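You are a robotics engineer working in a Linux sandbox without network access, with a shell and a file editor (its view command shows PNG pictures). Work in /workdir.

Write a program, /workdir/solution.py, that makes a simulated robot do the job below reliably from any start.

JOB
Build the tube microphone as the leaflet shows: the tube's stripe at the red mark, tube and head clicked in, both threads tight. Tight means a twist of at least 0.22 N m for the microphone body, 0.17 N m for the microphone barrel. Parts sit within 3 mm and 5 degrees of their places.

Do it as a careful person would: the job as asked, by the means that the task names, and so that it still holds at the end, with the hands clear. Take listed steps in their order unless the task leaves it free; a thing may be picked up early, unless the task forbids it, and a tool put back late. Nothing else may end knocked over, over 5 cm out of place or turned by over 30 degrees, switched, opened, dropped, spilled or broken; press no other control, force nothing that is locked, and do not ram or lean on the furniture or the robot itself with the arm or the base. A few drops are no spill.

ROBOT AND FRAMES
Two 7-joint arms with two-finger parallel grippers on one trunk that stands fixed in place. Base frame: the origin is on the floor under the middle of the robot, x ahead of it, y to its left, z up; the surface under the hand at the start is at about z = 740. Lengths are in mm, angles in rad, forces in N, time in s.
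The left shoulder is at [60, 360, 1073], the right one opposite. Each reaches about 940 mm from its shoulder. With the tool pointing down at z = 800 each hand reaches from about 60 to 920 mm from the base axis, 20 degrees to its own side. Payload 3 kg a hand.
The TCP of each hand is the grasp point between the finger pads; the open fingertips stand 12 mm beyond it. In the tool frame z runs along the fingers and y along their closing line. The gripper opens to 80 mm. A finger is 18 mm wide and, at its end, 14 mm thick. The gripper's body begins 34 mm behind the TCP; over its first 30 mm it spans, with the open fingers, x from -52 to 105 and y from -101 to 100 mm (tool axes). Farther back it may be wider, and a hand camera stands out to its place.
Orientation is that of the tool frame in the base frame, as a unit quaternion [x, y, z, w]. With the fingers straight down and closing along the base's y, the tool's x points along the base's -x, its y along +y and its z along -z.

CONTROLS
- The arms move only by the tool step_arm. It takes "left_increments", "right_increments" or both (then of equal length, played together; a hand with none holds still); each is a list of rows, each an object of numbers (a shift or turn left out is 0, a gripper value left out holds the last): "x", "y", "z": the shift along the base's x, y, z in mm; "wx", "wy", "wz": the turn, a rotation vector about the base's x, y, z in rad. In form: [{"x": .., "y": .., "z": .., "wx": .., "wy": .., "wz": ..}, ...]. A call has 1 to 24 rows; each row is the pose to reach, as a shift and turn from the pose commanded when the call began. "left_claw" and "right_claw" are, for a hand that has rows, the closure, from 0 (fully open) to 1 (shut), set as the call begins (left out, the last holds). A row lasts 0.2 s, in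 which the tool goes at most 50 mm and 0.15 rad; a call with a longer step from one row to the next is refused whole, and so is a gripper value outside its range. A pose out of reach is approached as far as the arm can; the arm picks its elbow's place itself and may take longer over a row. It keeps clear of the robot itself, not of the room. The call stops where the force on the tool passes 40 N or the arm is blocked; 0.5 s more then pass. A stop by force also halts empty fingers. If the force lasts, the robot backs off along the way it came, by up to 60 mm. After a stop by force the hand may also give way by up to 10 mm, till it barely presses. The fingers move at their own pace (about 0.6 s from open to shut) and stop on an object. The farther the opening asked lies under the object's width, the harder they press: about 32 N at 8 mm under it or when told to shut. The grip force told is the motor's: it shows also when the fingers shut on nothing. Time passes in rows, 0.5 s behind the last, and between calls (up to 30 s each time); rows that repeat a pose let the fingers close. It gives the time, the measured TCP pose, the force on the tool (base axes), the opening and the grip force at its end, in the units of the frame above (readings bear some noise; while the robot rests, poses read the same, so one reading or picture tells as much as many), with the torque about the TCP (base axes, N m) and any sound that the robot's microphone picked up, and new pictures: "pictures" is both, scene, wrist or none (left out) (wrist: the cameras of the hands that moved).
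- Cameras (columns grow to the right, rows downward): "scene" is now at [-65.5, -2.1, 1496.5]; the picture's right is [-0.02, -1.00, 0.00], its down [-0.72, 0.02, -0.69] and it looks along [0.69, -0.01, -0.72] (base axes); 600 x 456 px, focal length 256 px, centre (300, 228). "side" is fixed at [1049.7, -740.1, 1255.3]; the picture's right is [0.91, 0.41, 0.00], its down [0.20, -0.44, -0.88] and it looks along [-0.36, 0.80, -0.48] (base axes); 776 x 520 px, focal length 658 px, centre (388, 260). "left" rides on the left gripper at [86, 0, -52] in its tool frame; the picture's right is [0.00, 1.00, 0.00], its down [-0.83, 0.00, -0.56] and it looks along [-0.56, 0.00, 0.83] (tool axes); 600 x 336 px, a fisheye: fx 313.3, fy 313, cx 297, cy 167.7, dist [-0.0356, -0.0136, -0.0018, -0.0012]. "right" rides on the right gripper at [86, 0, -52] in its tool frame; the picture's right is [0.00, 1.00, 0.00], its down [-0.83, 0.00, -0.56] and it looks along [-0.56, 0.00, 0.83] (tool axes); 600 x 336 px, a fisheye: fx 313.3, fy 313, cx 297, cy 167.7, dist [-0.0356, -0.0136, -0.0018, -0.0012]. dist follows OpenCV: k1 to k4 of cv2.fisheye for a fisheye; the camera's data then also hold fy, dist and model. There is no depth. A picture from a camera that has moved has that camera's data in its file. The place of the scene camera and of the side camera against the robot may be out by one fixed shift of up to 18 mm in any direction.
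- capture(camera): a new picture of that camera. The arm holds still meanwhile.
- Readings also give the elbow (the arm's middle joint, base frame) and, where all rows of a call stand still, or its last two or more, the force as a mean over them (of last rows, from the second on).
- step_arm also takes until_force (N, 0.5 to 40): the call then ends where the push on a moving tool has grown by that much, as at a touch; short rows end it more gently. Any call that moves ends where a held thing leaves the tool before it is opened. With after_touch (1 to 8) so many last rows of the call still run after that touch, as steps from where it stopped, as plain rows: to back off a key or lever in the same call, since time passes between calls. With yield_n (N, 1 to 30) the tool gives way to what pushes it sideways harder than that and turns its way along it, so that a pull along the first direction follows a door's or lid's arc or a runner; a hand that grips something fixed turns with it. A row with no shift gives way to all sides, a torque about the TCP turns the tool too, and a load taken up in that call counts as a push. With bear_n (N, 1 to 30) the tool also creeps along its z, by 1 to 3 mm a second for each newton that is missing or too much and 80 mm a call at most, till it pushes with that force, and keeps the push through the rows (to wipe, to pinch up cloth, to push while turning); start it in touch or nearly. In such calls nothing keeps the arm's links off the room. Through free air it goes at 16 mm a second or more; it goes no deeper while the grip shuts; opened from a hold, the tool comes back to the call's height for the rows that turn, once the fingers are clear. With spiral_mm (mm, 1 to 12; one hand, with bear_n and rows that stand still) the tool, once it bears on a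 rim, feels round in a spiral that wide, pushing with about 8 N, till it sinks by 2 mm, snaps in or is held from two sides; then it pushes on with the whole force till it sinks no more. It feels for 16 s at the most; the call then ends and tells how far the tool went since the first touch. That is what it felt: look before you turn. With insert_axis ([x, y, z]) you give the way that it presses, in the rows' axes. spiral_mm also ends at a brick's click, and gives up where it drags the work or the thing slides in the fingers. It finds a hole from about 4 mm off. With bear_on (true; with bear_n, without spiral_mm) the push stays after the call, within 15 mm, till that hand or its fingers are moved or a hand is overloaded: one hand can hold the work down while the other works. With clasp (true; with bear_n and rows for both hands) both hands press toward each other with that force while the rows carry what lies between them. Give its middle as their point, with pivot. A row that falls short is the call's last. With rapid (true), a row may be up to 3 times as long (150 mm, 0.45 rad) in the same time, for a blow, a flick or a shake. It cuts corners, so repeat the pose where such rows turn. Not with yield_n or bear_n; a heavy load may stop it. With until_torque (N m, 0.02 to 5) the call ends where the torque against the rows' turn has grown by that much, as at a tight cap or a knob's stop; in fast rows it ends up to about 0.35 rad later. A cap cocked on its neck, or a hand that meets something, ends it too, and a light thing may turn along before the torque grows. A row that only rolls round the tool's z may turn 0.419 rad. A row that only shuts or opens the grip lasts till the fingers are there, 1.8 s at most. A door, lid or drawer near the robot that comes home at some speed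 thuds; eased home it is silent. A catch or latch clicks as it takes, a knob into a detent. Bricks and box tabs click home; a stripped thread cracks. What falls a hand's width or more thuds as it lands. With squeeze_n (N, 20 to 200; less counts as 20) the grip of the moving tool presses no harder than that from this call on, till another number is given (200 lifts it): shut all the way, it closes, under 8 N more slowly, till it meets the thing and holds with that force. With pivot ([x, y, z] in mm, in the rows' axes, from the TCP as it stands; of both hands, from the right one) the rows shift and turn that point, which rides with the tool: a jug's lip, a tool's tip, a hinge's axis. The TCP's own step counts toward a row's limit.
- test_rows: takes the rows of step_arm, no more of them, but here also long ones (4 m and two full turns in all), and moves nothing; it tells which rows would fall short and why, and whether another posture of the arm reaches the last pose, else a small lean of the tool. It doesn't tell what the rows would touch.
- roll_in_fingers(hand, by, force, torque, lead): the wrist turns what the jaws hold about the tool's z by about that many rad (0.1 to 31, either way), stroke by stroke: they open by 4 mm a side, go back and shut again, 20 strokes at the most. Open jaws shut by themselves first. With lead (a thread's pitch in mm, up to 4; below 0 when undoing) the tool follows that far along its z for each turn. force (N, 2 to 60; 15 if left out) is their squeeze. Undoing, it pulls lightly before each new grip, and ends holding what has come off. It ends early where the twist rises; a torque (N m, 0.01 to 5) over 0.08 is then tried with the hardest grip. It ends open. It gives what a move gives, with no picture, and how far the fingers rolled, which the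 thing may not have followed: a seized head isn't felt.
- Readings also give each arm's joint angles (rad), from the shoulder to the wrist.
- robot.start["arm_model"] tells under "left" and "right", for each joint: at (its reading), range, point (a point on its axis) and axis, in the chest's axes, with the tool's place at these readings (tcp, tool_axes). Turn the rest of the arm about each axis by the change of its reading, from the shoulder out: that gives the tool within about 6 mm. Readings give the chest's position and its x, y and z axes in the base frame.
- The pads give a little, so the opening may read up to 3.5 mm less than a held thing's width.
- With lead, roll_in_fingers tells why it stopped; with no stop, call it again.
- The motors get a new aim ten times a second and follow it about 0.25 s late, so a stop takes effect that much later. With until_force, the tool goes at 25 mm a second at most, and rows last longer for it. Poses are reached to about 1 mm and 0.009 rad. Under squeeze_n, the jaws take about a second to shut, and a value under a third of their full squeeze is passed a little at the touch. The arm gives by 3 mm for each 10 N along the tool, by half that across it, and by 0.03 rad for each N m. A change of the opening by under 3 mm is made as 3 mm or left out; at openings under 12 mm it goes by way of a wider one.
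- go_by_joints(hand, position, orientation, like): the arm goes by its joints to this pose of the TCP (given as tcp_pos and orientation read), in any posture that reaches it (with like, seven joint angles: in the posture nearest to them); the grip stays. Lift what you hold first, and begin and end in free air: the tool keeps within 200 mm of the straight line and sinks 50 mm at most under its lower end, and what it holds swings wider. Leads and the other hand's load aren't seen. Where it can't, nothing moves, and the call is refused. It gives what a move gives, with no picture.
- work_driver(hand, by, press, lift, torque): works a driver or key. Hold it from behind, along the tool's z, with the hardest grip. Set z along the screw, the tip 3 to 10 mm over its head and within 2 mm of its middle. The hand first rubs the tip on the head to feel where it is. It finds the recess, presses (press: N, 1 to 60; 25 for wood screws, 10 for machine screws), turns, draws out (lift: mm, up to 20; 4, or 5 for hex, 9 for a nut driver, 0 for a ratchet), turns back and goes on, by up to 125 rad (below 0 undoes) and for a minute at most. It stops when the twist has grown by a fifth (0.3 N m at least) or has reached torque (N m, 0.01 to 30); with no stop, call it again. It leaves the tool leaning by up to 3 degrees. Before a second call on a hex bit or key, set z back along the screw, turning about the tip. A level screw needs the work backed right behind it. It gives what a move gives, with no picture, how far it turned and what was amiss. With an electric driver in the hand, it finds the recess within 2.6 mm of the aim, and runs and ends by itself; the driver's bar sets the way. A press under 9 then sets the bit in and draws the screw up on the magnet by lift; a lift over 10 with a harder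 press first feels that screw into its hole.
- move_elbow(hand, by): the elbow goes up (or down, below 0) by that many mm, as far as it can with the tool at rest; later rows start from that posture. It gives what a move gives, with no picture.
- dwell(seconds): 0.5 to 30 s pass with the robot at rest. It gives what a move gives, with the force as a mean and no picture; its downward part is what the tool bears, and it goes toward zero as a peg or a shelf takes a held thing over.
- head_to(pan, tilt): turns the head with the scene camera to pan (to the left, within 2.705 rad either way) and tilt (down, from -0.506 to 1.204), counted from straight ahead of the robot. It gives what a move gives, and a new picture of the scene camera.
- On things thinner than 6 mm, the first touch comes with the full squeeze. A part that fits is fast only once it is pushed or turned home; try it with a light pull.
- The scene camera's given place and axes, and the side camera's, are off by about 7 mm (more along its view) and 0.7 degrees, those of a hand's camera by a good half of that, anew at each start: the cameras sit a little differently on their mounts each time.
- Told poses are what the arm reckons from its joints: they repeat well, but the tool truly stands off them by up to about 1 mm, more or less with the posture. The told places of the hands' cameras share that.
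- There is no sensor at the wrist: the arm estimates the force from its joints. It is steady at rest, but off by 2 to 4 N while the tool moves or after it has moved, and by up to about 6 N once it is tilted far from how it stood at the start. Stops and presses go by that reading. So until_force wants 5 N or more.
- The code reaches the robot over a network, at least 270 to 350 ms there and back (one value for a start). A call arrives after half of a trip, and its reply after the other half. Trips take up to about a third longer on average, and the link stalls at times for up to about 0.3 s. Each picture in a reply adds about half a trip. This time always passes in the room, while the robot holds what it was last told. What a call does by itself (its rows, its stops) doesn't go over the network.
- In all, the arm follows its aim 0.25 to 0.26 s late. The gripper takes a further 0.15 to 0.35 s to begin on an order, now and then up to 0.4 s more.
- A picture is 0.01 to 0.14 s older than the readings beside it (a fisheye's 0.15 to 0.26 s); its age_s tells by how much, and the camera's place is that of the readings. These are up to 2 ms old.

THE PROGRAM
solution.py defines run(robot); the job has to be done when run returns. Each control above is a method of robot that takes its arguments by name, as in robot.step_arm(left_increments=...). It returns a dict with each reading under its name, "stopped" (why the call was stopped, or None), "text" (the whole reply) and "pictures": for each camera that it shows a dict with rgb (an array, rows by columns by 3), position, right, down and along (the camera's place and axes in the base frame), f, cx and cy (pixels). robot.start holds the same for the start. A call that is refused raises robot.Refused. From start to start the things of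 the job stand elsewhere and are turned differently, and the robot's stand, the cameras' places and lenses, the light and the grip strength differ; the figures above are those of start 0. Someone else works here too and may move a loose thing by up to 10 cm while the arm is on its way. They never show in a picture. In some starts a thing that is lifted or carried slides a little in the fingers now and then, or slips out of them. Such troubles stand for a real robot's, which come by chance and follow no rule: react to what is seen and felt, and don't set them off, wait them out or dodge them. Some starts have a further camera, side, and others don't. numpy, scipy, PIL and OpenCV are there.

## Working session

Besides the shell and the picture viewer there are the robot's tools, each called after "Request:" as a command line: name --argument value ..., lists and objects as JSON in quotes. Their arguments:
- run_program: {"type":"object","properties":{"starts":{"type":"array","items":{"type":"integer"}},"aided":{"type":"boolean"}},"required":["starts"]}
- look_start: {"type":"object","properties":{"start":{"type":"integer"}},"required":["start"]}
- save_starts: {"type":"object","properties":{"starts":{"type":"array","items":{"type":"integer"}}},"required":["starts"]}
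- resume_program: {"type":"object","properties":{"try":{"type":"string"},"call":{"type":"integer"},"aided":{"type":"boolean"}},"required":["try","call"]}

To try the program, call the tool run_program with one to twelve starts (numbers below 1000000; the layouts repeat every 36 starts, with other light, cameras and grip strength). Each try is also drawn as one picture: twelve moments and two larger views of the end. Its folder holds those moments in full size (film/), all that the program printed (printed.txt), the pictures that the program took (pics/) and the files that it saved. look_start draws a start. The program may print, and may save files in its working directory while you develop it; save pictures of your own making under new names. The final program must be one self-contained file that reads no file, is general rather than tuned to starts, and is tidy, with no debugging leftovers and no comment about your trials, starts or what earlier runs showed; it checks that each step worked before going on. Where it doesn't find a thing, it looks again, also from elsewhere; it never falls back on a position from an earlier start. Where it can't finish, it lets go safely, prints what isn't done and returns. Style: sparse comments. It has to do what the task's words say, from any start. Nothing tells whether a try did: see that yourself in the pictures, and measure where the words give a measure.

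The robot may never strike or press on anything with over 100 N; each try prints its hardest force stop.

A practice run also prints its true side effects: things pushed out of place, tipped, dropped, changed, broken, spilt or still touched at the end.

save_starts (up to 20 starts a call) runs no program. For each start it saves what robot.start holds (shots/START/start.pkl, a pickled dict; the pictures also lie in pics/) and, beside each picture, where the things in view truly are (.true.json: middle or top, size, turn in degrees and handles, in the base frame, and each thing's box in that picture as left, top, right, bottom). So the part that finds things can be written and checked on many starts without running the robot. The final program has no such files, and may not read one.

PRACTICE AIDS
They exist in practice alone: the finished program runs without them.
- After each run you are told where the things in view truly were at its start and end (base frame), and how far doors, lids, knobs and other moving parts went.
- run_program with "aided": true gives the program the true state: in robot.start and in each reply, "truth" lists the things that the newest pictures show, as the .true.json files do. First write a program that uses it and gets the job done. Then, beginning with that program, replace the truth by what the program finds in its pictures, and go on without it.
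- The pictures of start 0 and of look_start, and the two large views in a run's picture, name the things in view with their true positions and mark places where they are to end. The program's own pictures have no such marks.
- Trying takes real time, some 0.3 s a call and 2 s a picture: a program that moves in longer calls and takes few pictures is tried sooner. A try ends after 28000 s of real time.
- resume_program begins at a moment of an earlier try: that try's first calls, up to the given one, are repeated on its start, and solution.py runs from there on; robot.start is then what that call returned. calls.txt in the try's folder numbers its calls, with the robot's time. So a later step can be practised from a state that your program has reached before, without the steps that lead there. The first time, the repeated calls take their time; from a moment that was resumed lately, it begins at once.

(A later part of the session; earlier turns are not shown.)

```bash
cd /workdir; cmp solution.py dev/solution_final067.py && echo same; awk '{printf "%s:%s ", $1, substr($4,1,2)} END {print ""}' runs/069_start391/calls.txt | cut -c1-1300; echo; awk '{printf "%s:%s ", $1, substr($4,1,2)} END {print ""}' runs/069_start399/calls.txt | cut -c1-1900
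```

```text
same
1:st 2:st 3:go 4:go 5:ca 6:go 7:go 8:ca 9:go 10:go 11:ca 12:go 13:ca 14:go 15:go 16:go 17:ca 18:go 19:ca 20:go 21:go 22:ca 23:go 24:ca 25:go 26:go 27:go 28:go 29:ca 30:go 31:go 32:st 33:go 34:go 35:ca 36:st 37:st 38:ca 39:st 40:st 41:st 42:st 43:st 44:st 45:go 46:go 47:ca 48:st 49:ca 50:st 51:ca 52:st 53:st 54:st 55:st 56:st 57:st 58:ca 59:go 60:go 61:st 62:go 63:go 64:ca 65:st 66:st 67:ca 68:st 69:st 70:st 71:st 72:st 73:st 74:go 75:st 76:go 77:go 78:ca 79:go 80:go 81:go 82:ca 83:go 84:go 85:ca 86:go 87:go 88:ca 89:go 90:go 91:go 92:go 93:go 94:go 95:go 96:ca 97:go 98:ca 99:go 100:go 101:ca 102:go 103:go 104:ca 105:go 106:go 107:go 108:go 109:ca 110:go 111:go 112:ca 113:go 114:go 115:ca 116:go 117:go 118:ca 119:go 120:go 121:go 122:go 123:ca 124:go 125:go 126:ca 127:go 128:ca 129:go 130:go 131:ca 132:go 133:go 134:go 135:go 136:ca 137:st 138:go 139:ca 140:go 141:go 142:ca 143:go 144:go 145:ca 146:go 147:ca 148:go 149:go 150:go 151:go 152:ca 153:go 154:ca 155:go 156:go 157:ca 158:go 159:ca 160:go 161:go 162:go 163:go 164:ca 165:go 166:ca 167:go 168:ca 169:go 170:go 171:ca 172:go 173:go 174:go 175:go 176:ca 177:go 178:go 179:ca 180:go 181:ca 182:go 183:go 184:ca 185:go 186:go 187:go 188:go 189:ca 190:st 191:go 192:go 193:go 194:ca 195:go 196:go 197:ca 198:go 199:go 200:ca 201:go 2

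1:st 2:st 3:go 4:go 5:ca 6:go 7:go 8:ca 9:go 10:go 11:ca 12:go 13:ca 14:go 15:go 16:go 17:ca 18:go 19:ca 20:go 21:go 22:ca 23:go 24:ca 25:go 26:ca 27:st 28:go 29:ca 30:st 31:st 32:ca 33:st 34:st 35:st 36:st 37:st 38:st 39:st 40:st 41:st 42:st 43:st 44:st 45:st 46:ca 47:st 48:go 49:ca 50:st 51:st 52:ca 53:st 54:st 55:st 56:st 57:st 58:st 59:st 60:st 61:st 62:st 63:ca 64:go 65:ca 66:st 67:st 68:ca 69:st 70:st 71:st 72:st 73:st 74:st 75:st 76:st 77:st 78:st 79:ca 80:st 81:go 82:ca 83:st 84:st 85:ca 86:st 87:st 88:st 89:st 90:st 91:st 92:st 93:st 94:st 95:st 96:st 97:st 98:st 99:st 100:st 101:st 102:st 103:st 104:st 105:st 106:ca 107:st 108:go 109:ca 110:st 111:st 112:ca 113:st 114:st 115:st 116:st 117:st 118:st 119:go 120:go 121:ca 122:st 123:ca 124:st 125:ca 126:st 127:st 128:st 129:st 130:st 131:st 132:go 133:ca 134:st 135:ca 136:st 137:ca 138:st 139:st 140:st 141:st 142:st 143:st 144:ca 145:go 146:st 147:st 148:st 149:st 150:st 151:go 152:ca 153:st 154:st 155:ca 156:st 157:st 158:st 159:st 160:st 161:st 162:go 163:go 164:ca 165:st 166:ca 167:st 168:ca 169:st 170:st 171:st 172:st 173:st 174:st 175:go 176:go 177:go 178:go 179:ca 180:go 181:go 182:ca 183:go 184:go 185:ca 186:go 187:ca 188:go 189:go 190:go 191:go 192:go 193:go 194:ca 195:st 196:ca 197:st 198:ca 199:st 200:st 201:st 202:st 203:st 204:st 205:go 206:ca 207:st 208:ca 209:st 210:ca 211:st 212:st 213:st 214:st 215:st 216:st 217:ca 218:go 219:st 220:st 221:st 222:st 223:go 224:ca 225:st 226:st 227:ca 228:st 229:st 230:st 231:st 232:st 233:st 234:go 235:go 236:ca 237:st 238:ca 239:st 240:ca 241:st 242:st 243:st 244:st 245:st 246:ca 247:st 248:go 249:ca 250:st 251:st 252:ca 253:st 254:st 255:st 256:st 257:st 258:st 259:go 260:go 261:ca 262:st 263:ca 264:st 265:ca 266:st 267:st 268:st 269:st 270:ro 271:ro 272:st 273:st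 274:st 275:st 276:st 277:st 278:st 279:st 280:st 281:st 282:st 283:st 284:ca 285:st 286:go 287:ca
```

View /workdir/runs/069_start391/film.png

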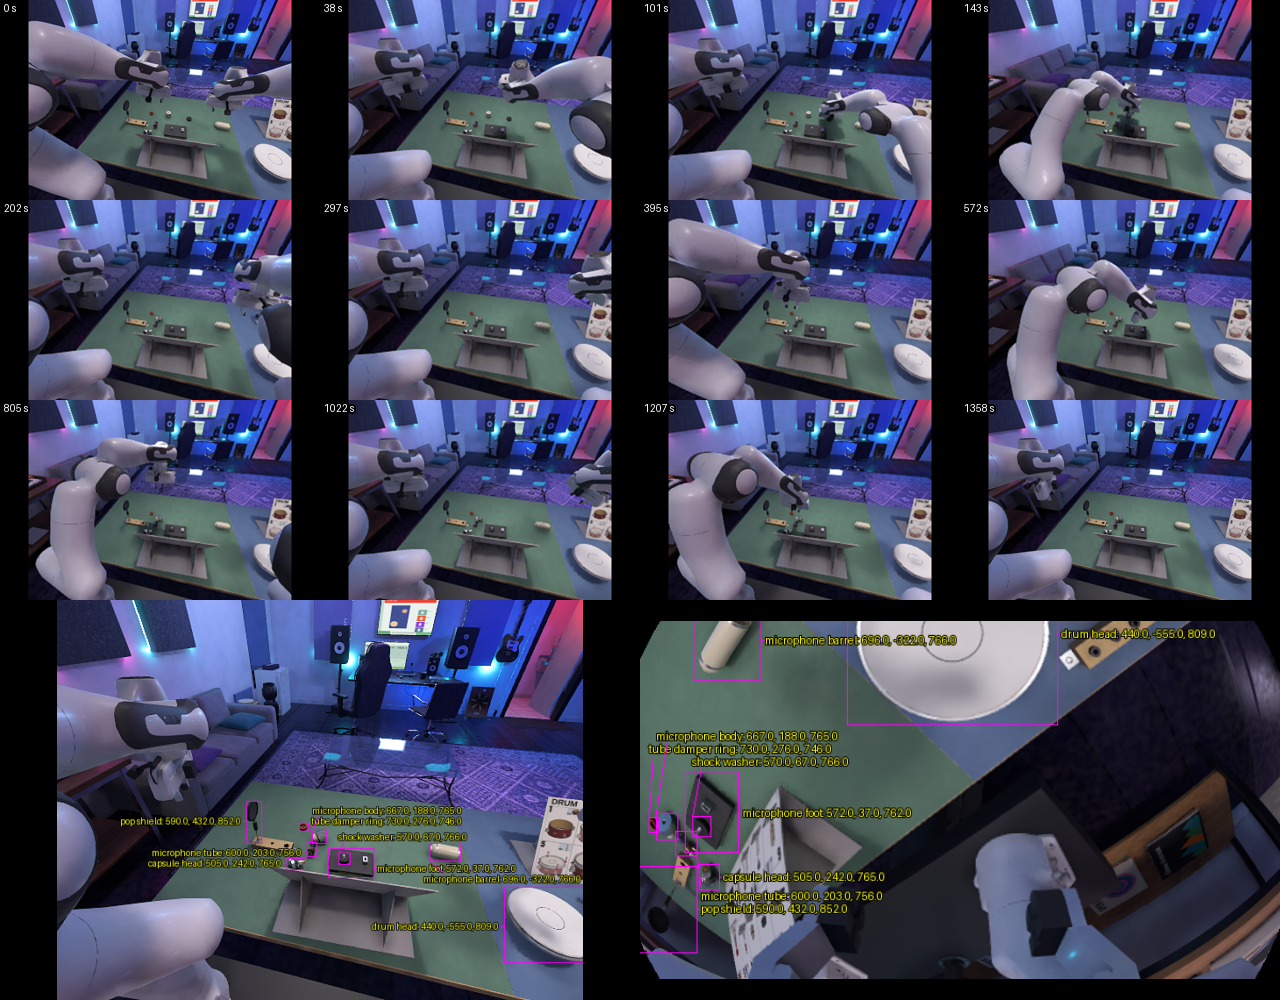

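```bash
cd /workdir; cmp solution.py dev/solution_final067.py && echo same; wc solution.py; ls dev; cat runs/069_start391/printed.txt | tail -40
```

```text
same
  2070  12684 102248 solution.py
ED.py
T1.py
Tbias.py
Tbias2.py
Tcol.py
Tcolour.py
Tcp.py
Tdbg.py
Tdrift.py
Tf4.py
Tfar.py
Tfind.py
Tflip.py
Tload.py
Tmount.py
Tmount2.py
Tmoved.py
Tmulti.py
Tperch.py
Tperch2.py
Tpics.py
Tput.py
Tq.py
Tr.py
Tring.py
Tring2.py
Tseek.py
Tsh.py
Tslide.py
Tslide2.py
Tstand.py
Tstripe.py
Tstripe2.py
Tstripe3.py
Tstripe4.py
Tstripe5.py
Tstripe6.py
Tstuck.py
Tsurvey.py
Tsw2.py
Tsw3.py
Tswing.py
Ttmp.py
Ttop.py
Ttube.py
Twash.py
Tway.py
Tway2.py
Twide.py
Twide2.py
Twide3.py
Tyaw.py
Tyaw2.py
a_head.py
all.sh
b_solids.py
base0.py
build.sh
c_fit.py
d_parts.py
dv.py
e_find.py
ev.py
f_arm.py
g_rig.py
h_scout.py
headings.pkl
i_hands.py
j_site.py
k_build.py
kin0.py
lg.sh
main.py
main_a.py
main_b.py
main_close.py
main_full.py
main_r.py
main_survey.py
main_x.py
main_y.py
mock.py
mont.py
mounts.pkl
off.py
old
old2
old3
old4
old5
old6
old7
old8
old9
resume.sh
solution_debug046.py
solution_final047.py
solution_final060.py
solution_final064.py
solution_final067.py
sv.py
top.py
truth.py
z_debug.py
Trouble with the body: the body has slipped out of the fingers.
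Trouble with the body: no hand can take the body.
Trouble with the body: no hand can take the body.
Trouble with the body: no hand can take the body.
Trouble with the body: no hand can take the body.
Trouble with the body: no hand can take the body.
Trouble with the body: no hand can take the body.
Trouble with the body: no hand can take the body.
Stopped: the body couldn't be put in place.
Not fitted: body, tube, ring, barrel, head, shield.
```

```bash
cd /workdir/dev; cat Tfar.py; cat mock.py | head -120
```

```text
import sys; ARGS=sys.argv[1:]; sys.argv=sys.argv[:1]
exec(open('/workdir/dev/mock.py').read().split("if __name__=='__main__':\n  for s in map")[0])
j=mock(10)
print({n:T[:3,3].round() for n,T in j.things.items()})
def reach(name,rest,y,drop=()):
    kept=dict(j.things)
    for n in (*drop,'foot',*LOOSE): j.things.pop(n,None)
    best=None
    for x in range(832,1000,4):
        j.things[name]=shift(x,y,TABLE)@rest
        c=j.spare_grasp(name)
        if c: best=x,c.hand,round(float(np.arccos(-(j.things[name]@c.grasp.pose)[2,2])),2),c.posture[3].round(2)
        elif best and x>best[0]+16: break
    j.things=kept
    return best
j.caution=0
for name in ('washer',):
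    for y in (17,-100,150):
        print(name,y,reach(name,UPRIGHT,y),reach(name,UPRIGHT,y,('leaflet',)),flush=True)
"""mock.py starts... : runs the whole flow kinematically with perfect sight"""
exec(open('/workdir/dev/off.py').read().split("if __name__")[0]); exec(open('/workdir/dev/top.py').read())
import traceback
class Mock(Builder):
    def call(self,control,**k):
        self.ncalls+=1; g=self.reading; stopped=None
        hand=k.get('hand') or ('left' if 'left_increments' in k else 'right'); arm=self.arms[hand]; q=self.joints(hand)
        if control=='go_by_joints': q=np.array(k['like'])
        elif control=='step_arm':
            T=arm.tool(q)
            for r in k[hand+'_increments']:
                G=pose(T[:3,3]+[r['x'],r['y'],r['z']],turn([r['wx'],r['wy'],r['wz']])@T[:3,:3])
                Q,ok=arm.solve(G,q,20)
                if not ok[0] or arm.ease(Q)[0]<-0.01 : self.notes.append(f'short {sys._getframe(2).f_code.co_name}/{sys._getframe(3).f_code.co_name}'); break
                q=Q[0]
            if hand+'_claw' in k:
                want=80*(1-k[hand+'_claw']); fr=sys._getframe(3)
                g[hand+'_grip_width']=fr.f_locals['width']-1.5 if fr.f_code.co_name=='close_in' else want; g[hand+'_finger_force']=30*(fr.f_code.co_name=='close_in')
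            if 'until_force' in k and k['until_force']>20: self.snapped=True
        elif control=='roll_in_fingers': stopped='twist'
        T=arm.tool(q); g[hand+'_joint angles']=q; g[hand+'_tcp_pos']=T[:3,3]; g[hand+'_orientation']=Rotation.from_matrix(T[:3,:3]).as_quat()
        return dict(stopped=stopped,text='')
    def look(self,hand):
        class V: tool=self.at[hand]
        return V
    def sight(self,hand,name):
        T=self.things[name]
        if name=='foot': self.things[name]=shift(*T[:2,3],TABLE)@spin(Z,bearing(T[:,0]))
        return True
    def check_load(self,hand): return self.look(hand)
    def sight_work(self,*a,**k):
        if k.get('doubt') and NOISE:
            stud=k['pivot'][0,3]<0; P=shift(*k['pivot'][:2,3])
            self.things['foot']=self.things['foot']@P@shift(*RNG.normal(0,(2.5,1.5)))@spin(Z,RNG.normal(0,.1 if stud else .015))@inv(P)
    def watch(self,h):
        class V: holder=self.at[h]
        return V
    def survey(self):
        for hand in HANDS:
            self.call('go_by_joints',hand=hand,like=self.joints(hand)); self.at[hand]=self.told(hand)
            self.glide(hand, moved(self.at[hand], max(1110 - self.at[hand][2, 3], 0) * Z))
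        self.overview(STATIONS[0]); self.study_tube()
    def overview(self,st):
        self.casts=dict.fromkeys(HANDS,0); return super().overview(st)
    def spot(self,*a): return True
    def find(self,names): pass
    def tighten(self,hand,w): return True
    def inspect(self,hand):
        if gap(*self.at.values())>200: self.face(hand)
        name,grip=self.held[hand]; now=self.joints(hand)[6]
        near,far=sorted(self.roll_range(hand),key=lambda e:abs(e-now))
        if abs(far-near)<5: self.notes.append(f'roll {name} {abs(far-near):.1f}')
        for roll in np.linspace(near,far,9) if name=='tube' else [np.clip(far,now-np.pi/2,now+np.pi/2)]: self.swing(hand,np.r_[self.joints(hand)[:6],roll])
        if name=='tube': self.held[hand]=name,grip@spin(Z,RNG.uniform(0,6.3))
    def find_mark(self,v): pass
    def push_clear(self,n): T=self.things[n]; super().push_clear(n); self.notes.append(f'nudge {n} {(self.things[n]-T)[:2,3].round()}')
    def hand_over(self,h): self.notes+=['pass shield']*(self.held[h][0]=='shield'); super().hand_over(h)
    def stands_at(self,name,view):
        if sys._getframe(1).f_code.co_name=='on_seat': return np.inf
        self.things[name]=self.seat(name); return 0
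    def put_down(self,hand,users=None):
        n=self.held[hand][0]; self.notes.append('fetch '+n); super().put_down(hand,users)
    def drag_foot(self,drag,n): r=super().drag_foot(drag,n); self.notes.append('Bt- Bt+ Bs- Bs+ St- St+ Ss-'.split()[[d is drag for d in DRAGS].index(True)]+f'{n}'+'?'*(not r)); return r
    def foot_course(self):
        t=time.time(); d=self.detours(self.things['foot']); r=super().foot_course(); self.notes.append(f'd{d:.1f}({time.time()-t:.0f}s)'); return r
    def persist(self,name,action,n):
        if os.environ.get('FOOT') and name!='foot': return True
        k={'body':2,'shield':0,'barrel':1}.get(name)
        if os.environ.get('DROP') and k is not None:
            was=self.things.pop(name)[:2,3]
            while True:
                T=shift(*(was+RNG.normal(0,70,2)),TABLE)@spin(Z,RNG.uniform(0,6.3))@RESTS[name][k]
                if self.room(put(T,BULK[name][:,:3])).min()>10: break
            self.things[name]=T; self.notes.append(f'[{name} {T[:2,3].round()} {np.degrees(bearing(T[:,2])):.0f}]')
        self.caution=1
        try: action(); self.notes+=['daring '+name]*(self.caution<1 and name!='foot')
        except Trouble as e:
            self.notes.append(f'!!{name}: {e}'); cv2.imwrite(f'/tmp/top{self.s:02d}{name}.png',top(self,(),0.4,f'{self.s} {name}'))
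            pickle.dump({k:v for k,v in self.__dict__.items() if k not in('robot','arms')},open(f'/tmp/fail{self.s}{name}.pkl','wb'))
            self.held={}
            if name!='foot': self.things[name]=self.seat(name); self.built.append(name)
        return True
def mock(s):
    w=world(s); j=Mock(w.robot); j.things=w.things; j.ncalls=0; j.notes=[]; j.s=s
    for n,p in MISSING.get(s,{}).items(): j.things[n]=p
    if NOISE:
        for n in j.things: j.things[n]=moved(j.things[n],(*RNG.normal(0,1.5,2),0))
    if os.environ.get('MOVE'):
        for n in RNG.choice(['foot',*[n for n in LOOSE if n in j.things]],int(os.environ['MOVE']),replace=False):
            for _ in range(500):
                a=RNG.uniform(0,6.3); d=RNG.uniform(50,100); T=moved(j.things[n],(d*np.cos(a),d*np.sin(a),0)); P=put(T,BULK[n][:,:3])
                if j.room(P,n).min()>15 and P[:,0].max()<960 and P[:,0].min()>380: j.things[n]=T; j.notes.append(f'[{n} {T[:2,3].round()}]'); break
    return j
def held_in(view,name,grip): return view.holder@grip,1
def seek_held(view,name,holder,grip,f): return holder@grip,1
NOISE=int(os.environ.get('SEED',0))>0
MISSING={}
RNG=np.random.default_rng([int(os.environ.get('SEED',0)),int(sys.argv[1]) if len(sys.argv)>1 else 0])
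if __name__=='__main__':
  for s in map(int,sys.argv[1:]):
    t0=time.time(); j=mock(s); j.notes+=['no '+n for n in SEATS if n not in j.things]
    try: j.build(); j.withdraw()
    except Exception: j.notes.append(traceback.format_exc(-3))
    print(f'{s:2d}',round(time.time()-t0),j.ncalls,' | '.join(j.notes),flush=True)
```

```bash
cd /workdir/dev; cat i_hands.py
```

```text
# ---------------------------------------------------------------- taking and passing parts

# Height of the grasp point on a part, and the width there: from its top end, and from its side.
END_GRIP = {"washer": (14.5, 43), "body": (20, 52), "tube": (38, 27), "ring": (14, 39), "barrel": (76, 52),
            "head": (1, 50), "shield": (212, 10)}
SIDE_GRIP = {"tube": (8, 33), "barrel": (26, 52), "head": (-32, 23), "shield": (104, 12.6)}
SPARE_GRIPS = {"tube": ((8, 33), (28, 27), (40, 27)), "barrel": ((20, 52), (50, 52), (72, 52)),
               "body": ((8, 52), (20, 52), (42, 40))}
THREADS = ("body", "barrel")
PLAY = 16
HELD = (2, 2, 2, 1e-4, 0.05, 1e-4)  # a part's freedom in the fingers, as the other hand's camera sees it
# How parts may shift in the fingers: they slide down, and the head's ball also rolls.
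SLIDES = {name: [shift(z=z) for z in (6, 11, 16, 21)] for name in ("body", "barrel", "shield")}
SLIDES["head"] = [shift(x, 0, z) @ spin(Y, swing) for x in range(-14, 15, 7) for z in range(-14, 15, 7) for swing in (-0.16, 0, 0.16)]
END_FOR_END = shift(z=88) @ spin(X, np.pi)  # lays the barrel's mouth on its shoulder
ROLLS = np.array([spin(Z, yaw) for yaw in YAWS])
Grasp = namedtuple("Grasp", "pose width cost")
Choice = namedtuple("Choice", "hand grasp opening posture")


def end_grasps(name, leans=(0,)):
    height, width = END_GRIP[name]
    return [Grasp(grasp(height + min(8 * abs(lean), 3) * (height < 15), yaw, lean), width, 1.5 * abs(lean))
            for yaw in (YAWS[6::12] if name == "shield" else YAWS) for lean in {*leans, *np.negative(leans)}]


def side_grasps(name, leans=(0, -0.15, 0.15, 0.3, 0.5)):
    height, width = SIDE_GRIP[name]
    yaws, backs = (YAWS[::12], (6, 9)) if name == "shield" else (YAWS, (0, 5))
    return [Grasp(grasp(height, yaw, -np.pi / 2 - lean) @ shift(z=-back), width, abs(lean) + back / 10)
            for yaw in yaws for lean in leans for back in backs]


def any_grasps(name, T):
    """Grasps that will do to bring a part to a better place, or to turn it over."""
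    leans, tilt = np.arange(-9, 10) / 8, between(T[:3, 2], Z)
    over = lambda height, yaws, rolls, width: [
        Grasp(inv(T) @ shift(*put(T, height * Z)) @ grasp(0, yaw, lean) @ spin(X, roll), width, abs(lean))
        for yaw in yaws for lean in leans[1::2] for roll in rolls]
    if name == "head":
        return over(0, YAWS, (-0.25, 0, 0.25), 50)
    if name not in SPARE_GRIPS:
        height, width = END_GRIP[name]
        far_reaching = [Grasp(grasp(height + 3.5, yaw) @ shift(-6) @ spin(Y, lean), width, 3)
                        for yaw in YAWS for lean in (0.7, 0.8, 0.9)]
        return end_grasps(name, leans[1::2]) + far_reaching
    grasps = [Grasp(grasp(height, yaw, flip * tilt + lean) @ shift(z=-3), width, abs(lean))
              for height, width in SPARE_GRIPS[name] for yaw in YAWS for lean in leans
              for flip in ((1,) if abs(T[2, 2]) > 0.9 else (-1, 1))]
    if name == "tube":
        grasps += over(22, bearing(T[:, 2]) + np.array([-0.5, 0.5]) * np.pi, (0,), 71)
    return grasps


def from_above(tool, steep):
    return tool[2, 2] < -steep and abs(tool[2, 1]) < 0.55


def laid_down(name, G, width):
    """The most usual way in which a part held at G can be put on the table, and its rank. None if there is none."""
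    balls = hand_balls(min(width + PLAY, 80))
    for rank, rest in enumerate(RESTS[name]):
        rests = rest @ (ROLLS if name in ROUND else ROLLS[::12])
        tools = rests @ G
        free = (tools[:, 2, :3] @ balls[:, :3].T + tools[:, 2, 3:] - balls[:, 3]).min(1) > 0
        if free.any():
            return rests[free][tools[free, 2, 2].argmin()], rank
    return None, None


def held_in(view, name, grip):
    return fit(SHAPES[name], view.holder @ grip, [view], HELD, view.holder)


def seek_held(view, name, holder, grip, freedom):
    """Fits a held part. Where the fit is poor, the part is sought as far as it may have slid."""
    T, share = fit(SHAPES[name], holder @ grip, [view], freedom, holder)
    if share > 0.55 or name not in SLIDES:
        return T, share
    freedom = (3, freedom[1], 3, 1e-4, 0.08, 1e-4) if name == "head" else freedom
    far = max((fit(SHAPES[name], holder @ slide @ grip, [view], freedom, holder) for slide in SLIDES[name]), key=second)
    return far if far[1] > share + 0.16 else (T, share)


def swing_in(views, name, grip):
    """The angle by which a part has plainly swung between the fingers, or 0."""
    share = lambda swing: np.mean([held_in(view, name, spin(Y, swing) @ grip)[1] for view in views])
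    kept = share(0)
    if kept > 0.6:
        return 0
    return max([(0, kept + 0.12), *((swing, share(swing)) for swing in np.arange(-5, 6) / 5)], key=second)[0]


class Hands(Scout):
    makeshift = False  # whether the held part has to be set down and taken anew

    def choose(self, name, grasps, hands=HANDS, play=PLAY, steep=0.6):
        """The hand that can best take a part, with its best grasp, or None."""
        T, options = self.things[name], []
        for width in {g.width for g in grasps}:
            closed, opening = hand_balls(width + 4), min(width + play, 80)
            fit_for = [g for g in grasps if g.width == width and from_above(T @ g.pose, steep)
                       and (SHAPES[name].distance(put(g.pose, closed[:, :3])) > closed[:, 3]).all()]
            for hand in hands if fit_for else ():
                paths = [[*backed(T @ g.pose, 80, 40, 15, 0), moved(T @ g.pose, 25 * Z)] for g in fit_for]
                scores, postures = self.plan(hand, paths, opening, skip=(OTHER[hand], name))
                options += [(score - g.cost - 2 * abs((T @ g.pose)[2, 1]), Choice(hand, g, opening, q))
                            for score, g, q in zip(scores, fit_for, postures) if score > -np.inf]
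        return max(options, key=lambda option: option[0])[1] if options else None

    def best_grasp(self, name, users):
        """A grasp that gets the part by its top end into one of these hands, at once or by passing it."""
        givers = [OTHER[hand] for hand in users]
        if self.things[name][2, 2] < 0.9:
            return name in SIDE_GRIP and self.choose(name, side_grasps(name), givers)
        return (self.choose(name, end_grasps(name), users)
                or name not in THREADS and self.choose(name, end_grasps(name, (0.15, 0.3, 0.45)), users)
                or name == "shield" and self.choose(name, side_grasps(name, (-0.3, -0.4, -0.5)), givers, steep=0))

    def spare_grasp(self, name, below=np.inf):
        """A grasp from which the part can be set down elsewhere, on a rest ranked below this."""
        T, ranked, steep = self.things[name], {}, 0.35 + 0.25 * self.caution
        if name == "shield" and T[2, 2] > 0.9:
            return self.choose(name, end_grasps(name, (0, 0.3)))
        for g in any_grasps(name, T) if name in ROUND else side_grasps(name):
            rest, rank = laid_down(name, g.pose, g.width) if from_above(T @ g.pose, steep) else (None, None)
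            if rest is not None and rank < below:
                ranked.setdefault(rank, []).append(g._replace(cost=g.cost + 1 + (rest @ g.pose)[2, 2]))
        choices = (self.choose(name, ranked[rank], play=play, steep=steep) for rank in sorted(ranked) for play in (PLAY, 8))
        return next(filter(None, choices), None)

    def sight(self, hand, name):
        """Looks at a thing close up. Tells whether it is there."""
        view, T = self.look(hand), self.things[name]
        if name == "foot":
            self.sight_work(view)
            return True
        if T[2, 2] > 0.9 and (name == "shield" or T[2, 3] > TABLE + 10):
            return self.note(name, *fit(SHAPES[name], T, [view], STANDING, others=self.known(name, "rack")), 0.3)
        return self.spot(name, view)

    def close_in(self, hand, name, G, width, T):
        """Feels its way to the grasp G on a part at T, and shuts the fingers. Draws back if that fails."""
        opening = self.opening(hand)
        self.glide(hand, T @ G @ shift(z=-25))
        self.step(hand, T @ G, 25, until_force=12)
        if gap(self.at[hand], T @ G) < 4:
            self.jaws(hand, max(width - (5.5 if name == "ring" else 12), 0))
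        if not width - min(8, width / 2) < self.opening(hand) < width + 5.5 or self.slack(hand):
            self.makeshift = True
            self.jaws(hand, opening)
            self.glide(hand, T @ G @ shift(z=-80))
            raise Trouble(f"the fingers didn't get hold of the {name}")
        self.held[hand], self.widths[hand] = (name, inv(G)), self.opening(hand)

    def pick(self, name, choice):
        """Grips a part, unless a close look shows that the grasp won't do."""
        hand, G, planned = choice.hand, choice.grasp.pose, self.things[name]
        self.park(OTHER[hand])
        self.jaws(hand, choice.opening)
        self.travel(hand, choice.posture)
        for distance in (80, 40):
            if not self.sight(hand, name):
                raise Trouble(f"the {name} isn't where it was")
            T = rolled_like(self.things[name], planned) if name in ROUND else self.things[name]
            path = backed(T @ G, distance, 40, 15, 0)
            if (gap(T, planned) > 15 or between(T[:3, 2], planned[:3, 2]) > 0.3
                    or self.plan(hand, [path], choice.opening, from_here=True, skip=(name,))[0][0] == -np.inf):
                return False
            self.glide(hand, path[0])
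            self.glide(hand, path[1])
            planned = T
        self.close_in(hand, name, G, choice.grasp.width, T)
        del self.things[name]
        return True

    def check_load(self, hand):
        """A picture of the held part, which also tells how far that has slid in the fingers."""
        view, (name, grip) = self.look(hand), self.held[hand]
        T, share = seek_held(view, name, view.tool, grip, (3, 0.2, 3, 1e-4, 1e-4, 1e-4))
        if share > 0.35 and name != "ring":  # the ring is squeezed out of its shape
            self.held[hand] = name, inv(view.tool) @ T
        return view

    def open_up(self, hand):
        name, grip = self.held.pop(hand)
        self.things[name] = self.at[hand] @ grip
        self.jaws(hand, min(self.widths[hand] + PLAY, 80))

    def let_go(self, hand, back=60):
        if hand in self.held:
            self.open_up(hand)
        self.glide(hand, self.at[hand] @ shift(z=-back))

    def free_spots(self):
        """Places on the mat, the roomiest and nearest to the middle first."""
        spots = lattice(range(440, 821, 30), range(-330, 331, 30), (TABLE + 20,), 0)[:, :3]
        room = np.minimum(self.room(spots), self.room(spots + 80 * Z))
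        merit = np.minimum(room, 130) - 0.15 * np.linalg.norm(spots[:, :2] - (600, 0), axis=1)
        return [shift(*spots[k, :2], TABLE) for k in np.argsort(-merit) if room[k] > 55]

    def put_down(self, hand, users=None):
        """Sets the held part down, where it can be taken well for these hands."""
        self.check_load(hand)
        name, grip = self.held[hand]
        rest, rank = laid_down(name, inv(grip) @ shift(z=-2), self.widths[hand])
        for spot in self.free_spots()[:40] if rest is not None else ():
            places = spot @ ROLLS @ rest
            paths = [[moved(T, 65 * Z), *backed(T, 0, 60)] for T in places @ inv(grip)]
            scores, postures = self.plan(hand, paths, self.widths[hand] + PLAY, (name, grip), floor=TABLE - 2, skip=(OTHER[hand],))
            for k in np.argsort(-scores)[:min(4, (scores > -np.inf).sum())]:
                self.things[name] = places[k]
                handy = not users or self.best_grasp(name, users) or rank and self.spare_grasp(name, rank)
                del self.things[name]
                if handy:
                    self.park(OTHER[hand])
                    self.travel(hand, postures[k])
                    for force in (6, 18):  # a part that hangs askew touches early, and is pressed flat
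                        if gap(self.at[hand], paths[k][1]) > 6:
                            self.step(hand, moved(paths[k][1], -3 * Z), 18, until_force=force)
                    self.let_go(hand)
                    self.things[name] = places[k]
                    return
        raise Trouble(f"there is no room to set the {name} down")

    def meet(self, holder, own, theirs, opening):
        """Slants the held part between the hands, and brings the other one before the grasp `theirs`."""
        other = OTHER[holder]
        name, grip = self.held[holder]
        grip = rolled_like(grip, inv(own))
        self.held[holder] = name, grip
        side = self.arms[holder if own[2, 2] < -0.7 else other].side
        sites = np.array([shift(x, y, z) @ spin(Z, yaw + side * np.pi / 2) @ spin(Y, np.pi / 4) @ shift(z=-END_GRIP[name][0])
                          for x in range(450, 751, 60) for y in range(-200, 201, 100) for z in (860, 900, 950, 1000)
                          for yaw in (-0.5, 0, 0.5)])
        sweep = circle(110, END_GRIP[name][0] + 55, 20)[0]
        sites = sites[[self.room(put(T, sweep)).min() > 40 for T in sites]]
        holding, first = self.plan(holder, [backed(T @ inv(grip), 0, 50, 100) for T in sites], 60, (name, grip), skip=(other,))
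        coming, _ = self.plan(other, [backed(T @ theirs, 80, 40, 0) for T in sites], opening, skip=(holder,))
        merit = holding + coming - sites[:, 2, 3] / 150
        for k in np.argsort(-merit)[:min(12, (merit > -np.inf).sum())]:
            if self.plan(other, [backed(sites[k] @ theirs, 80, 40, 0)], opening, partner=first[k], skip=(name,))[0][0] > -np.inf:
                self.park(other)
                self.travel(holder, first[k])
                self.jaws(other, opening)
                self.check_load(holder)
                self.go(other, [backed(self.at[holder] @ self.held[holder][1] @ theirs, 80, 40, 0)], skip=(name,))
                return
        raise Trouble(f"there is no room for both hands at the {name}")

    def watch(self, holder):
        """The other hand's picture of the held part."""
        view = self.look(OTHER[holder])
        view.holder = self.at[holder]
        view.blockers.append((view.holder, hand_solid(self.opening(holder))))
        return view

    def face(self, holder):
        """Brings the other hand before the free end of the held part. Gives its grasp and width there."""
        name, grip = self.held[holder]
        end = grasp(END_GRIP[name][0], np.pi if name in ROUND else np.pi / 2), END_GRIP[name][1]
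        side = side_grasps(name)[0][:2]
        own, theirs = (end, side) if grip[2, 2] < -0.7 else (side, end)
        self.meet(holder, own[0], theirs[0], theirs[1] + PLAY)
        return theirs

    def hand_over(self, giver):
        """Passes a part that is held from its side to the other hand's grip on its top end, or the other way."""
        taker, name = OTHER[giver], self.held[giver][0]
        G, width = self.face(giver)
        for _ in range(2):
            view, grip = self.watch(giver), self.held[giver][1]
            T, share = seek_held(view, name, view.holder, grip, HELD)
            if name == "barrel" and held_in(view, name, grip @ END_FOR_END)[1] > share + 0.12:
                self.held[giver], self.makeshift = (name, grip @ END_FOR_END), True
                raise Trouble("the barrel is the wrong way round")
            self.glide(taker, T @ G @ shift(z=-50))
        self.close_in(taker, name, G, width, T)
        del self.held[giver]
        self.jaws(giver, 80)
        self.glide(giver, self.at[giver] @ shift(z=-80))

    def pushes(self, name, way):
        """Paths on which the shut fingers come down just behind a part, and push it this way."""
        T, balls = self.things[name], hand_balls(0)
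        for x, y, yaw, lean, roll in self.random.uniform(-1, 1, (200, 5)) * (8, 8, np.pi, 0.4, 0.3):
            tool = shift(*put(T, BULK[name][:, :3]).mean(0)[:2] + (x, y), TABLE + 18) @ grasp(0, yaw, lean) @ spin(X, roll)
            while (SHAPES[name].distance(put(inv(T) @ tool, balls[:, :3])) - balls[:, 3]).min() < 5:
                tool = moved(tool, -4 * way)
            yield [*backed(tool, 80, 0), moved(tool, 30 * way), *backed(moved(tool, 60 * way), 0, 80)]

    def push_clear(self, name):
        """Pushes a part that no grasp fits to where one does, or else towards more room."""
        T, paths, gains = self.things[name], [], []
        for way in ROLLS[:, :3, 0] if name in ROUND else ():
            rooms = [self.room(put(T, BULK[name][:, :3]) + length * way, name).min() for length in range(0, 61, 10)]
            if min(rooms) > min(rooms[0] - 1, 8):
                self.things[name] = moved(T, 45 * way)
                handy = bool(self.spare_grasp(name))
                self.things[name] = T
                if handy or min(rooms[-1], 60) > rooms[0] + 5:
                    paths += self.pushes(name, way)
                    gains += [3 * handy + min(rooms[-1], 90) / 30 - 3 * path[0][2, 2] for path in paths[len(gains):]]
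        rates = {hand: (self.plan(hand, paths, 0, skip=(OTHER[hand], name))[0] + gains).max() for hand in HANDS if paths}
        hand, rate = max(rates.items(), key=second, default=(None, -np.inf))
        if rate == -np.inf:
            raise Trouble(f"no hand can take the {name}")
        self.park(OTHER[hand])
        self.jaws(hand, 0)
        _, begin, _, end, _ = paths[self.go(hand, paths, -np.array(gains), skip=(name,))]
        self.glide(hand, begin @ shift(z=-30))
        if not self.step(hand, begin, 25, until_force=8):
            self.step(hand, end, 20, until_force=10)
        self.things[name] = moved(self.things[name], 0.7 * (self.at[hand] - begin)[:3, 3] * (1, 1, 0))
        self.let_go(hand, 80)
        self.jaws(hand, 80)
        self.spot(name, self.look(hand))

    def take(self, name, users):
        """Gets a part by its top end into one of these hands, and tells which."""
        for _ in range(14):
            hand = next(iter(self.held), None)
            if hand and self.makeshift:
                self.empty(users)
            elif hand and self.held[hand][1][2, 2] > -0.7:
                self.hand_over(hand)
            elif hand:
                return hand
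            elif name not in self.things:
                raise Trouble(f"the {name} isn't to be seen")
            else:
                best = not self.perched(name, self.things[name]) and self.best_grasp(name, users)
                choice, self.makeshift = best or self.spare_grasp(name), not best
                if not choice and self.caution > 0:
                    self.caution -= 0.5
                elif not choice:
                    self.push_clear(name)
                elif self.pick(name, choice):
                    self.glide(choice.hand, moved(self.at[choice.hand], 25 * Z), 60)
        raise Trouble(f"no hand can take the {name}")

    def empty(self, users=None):
        """Sets down what is held."""
        for hand, (name, grip) in list(self.held.items()):
            if laid_down(name, inv(grip) @ shift(z=-2), self.widths[hand])[0] is None and name in SIDE_GRIP:
                self.hand_over(hand)
            self.put_down(next(iter(self.held)), users)
```

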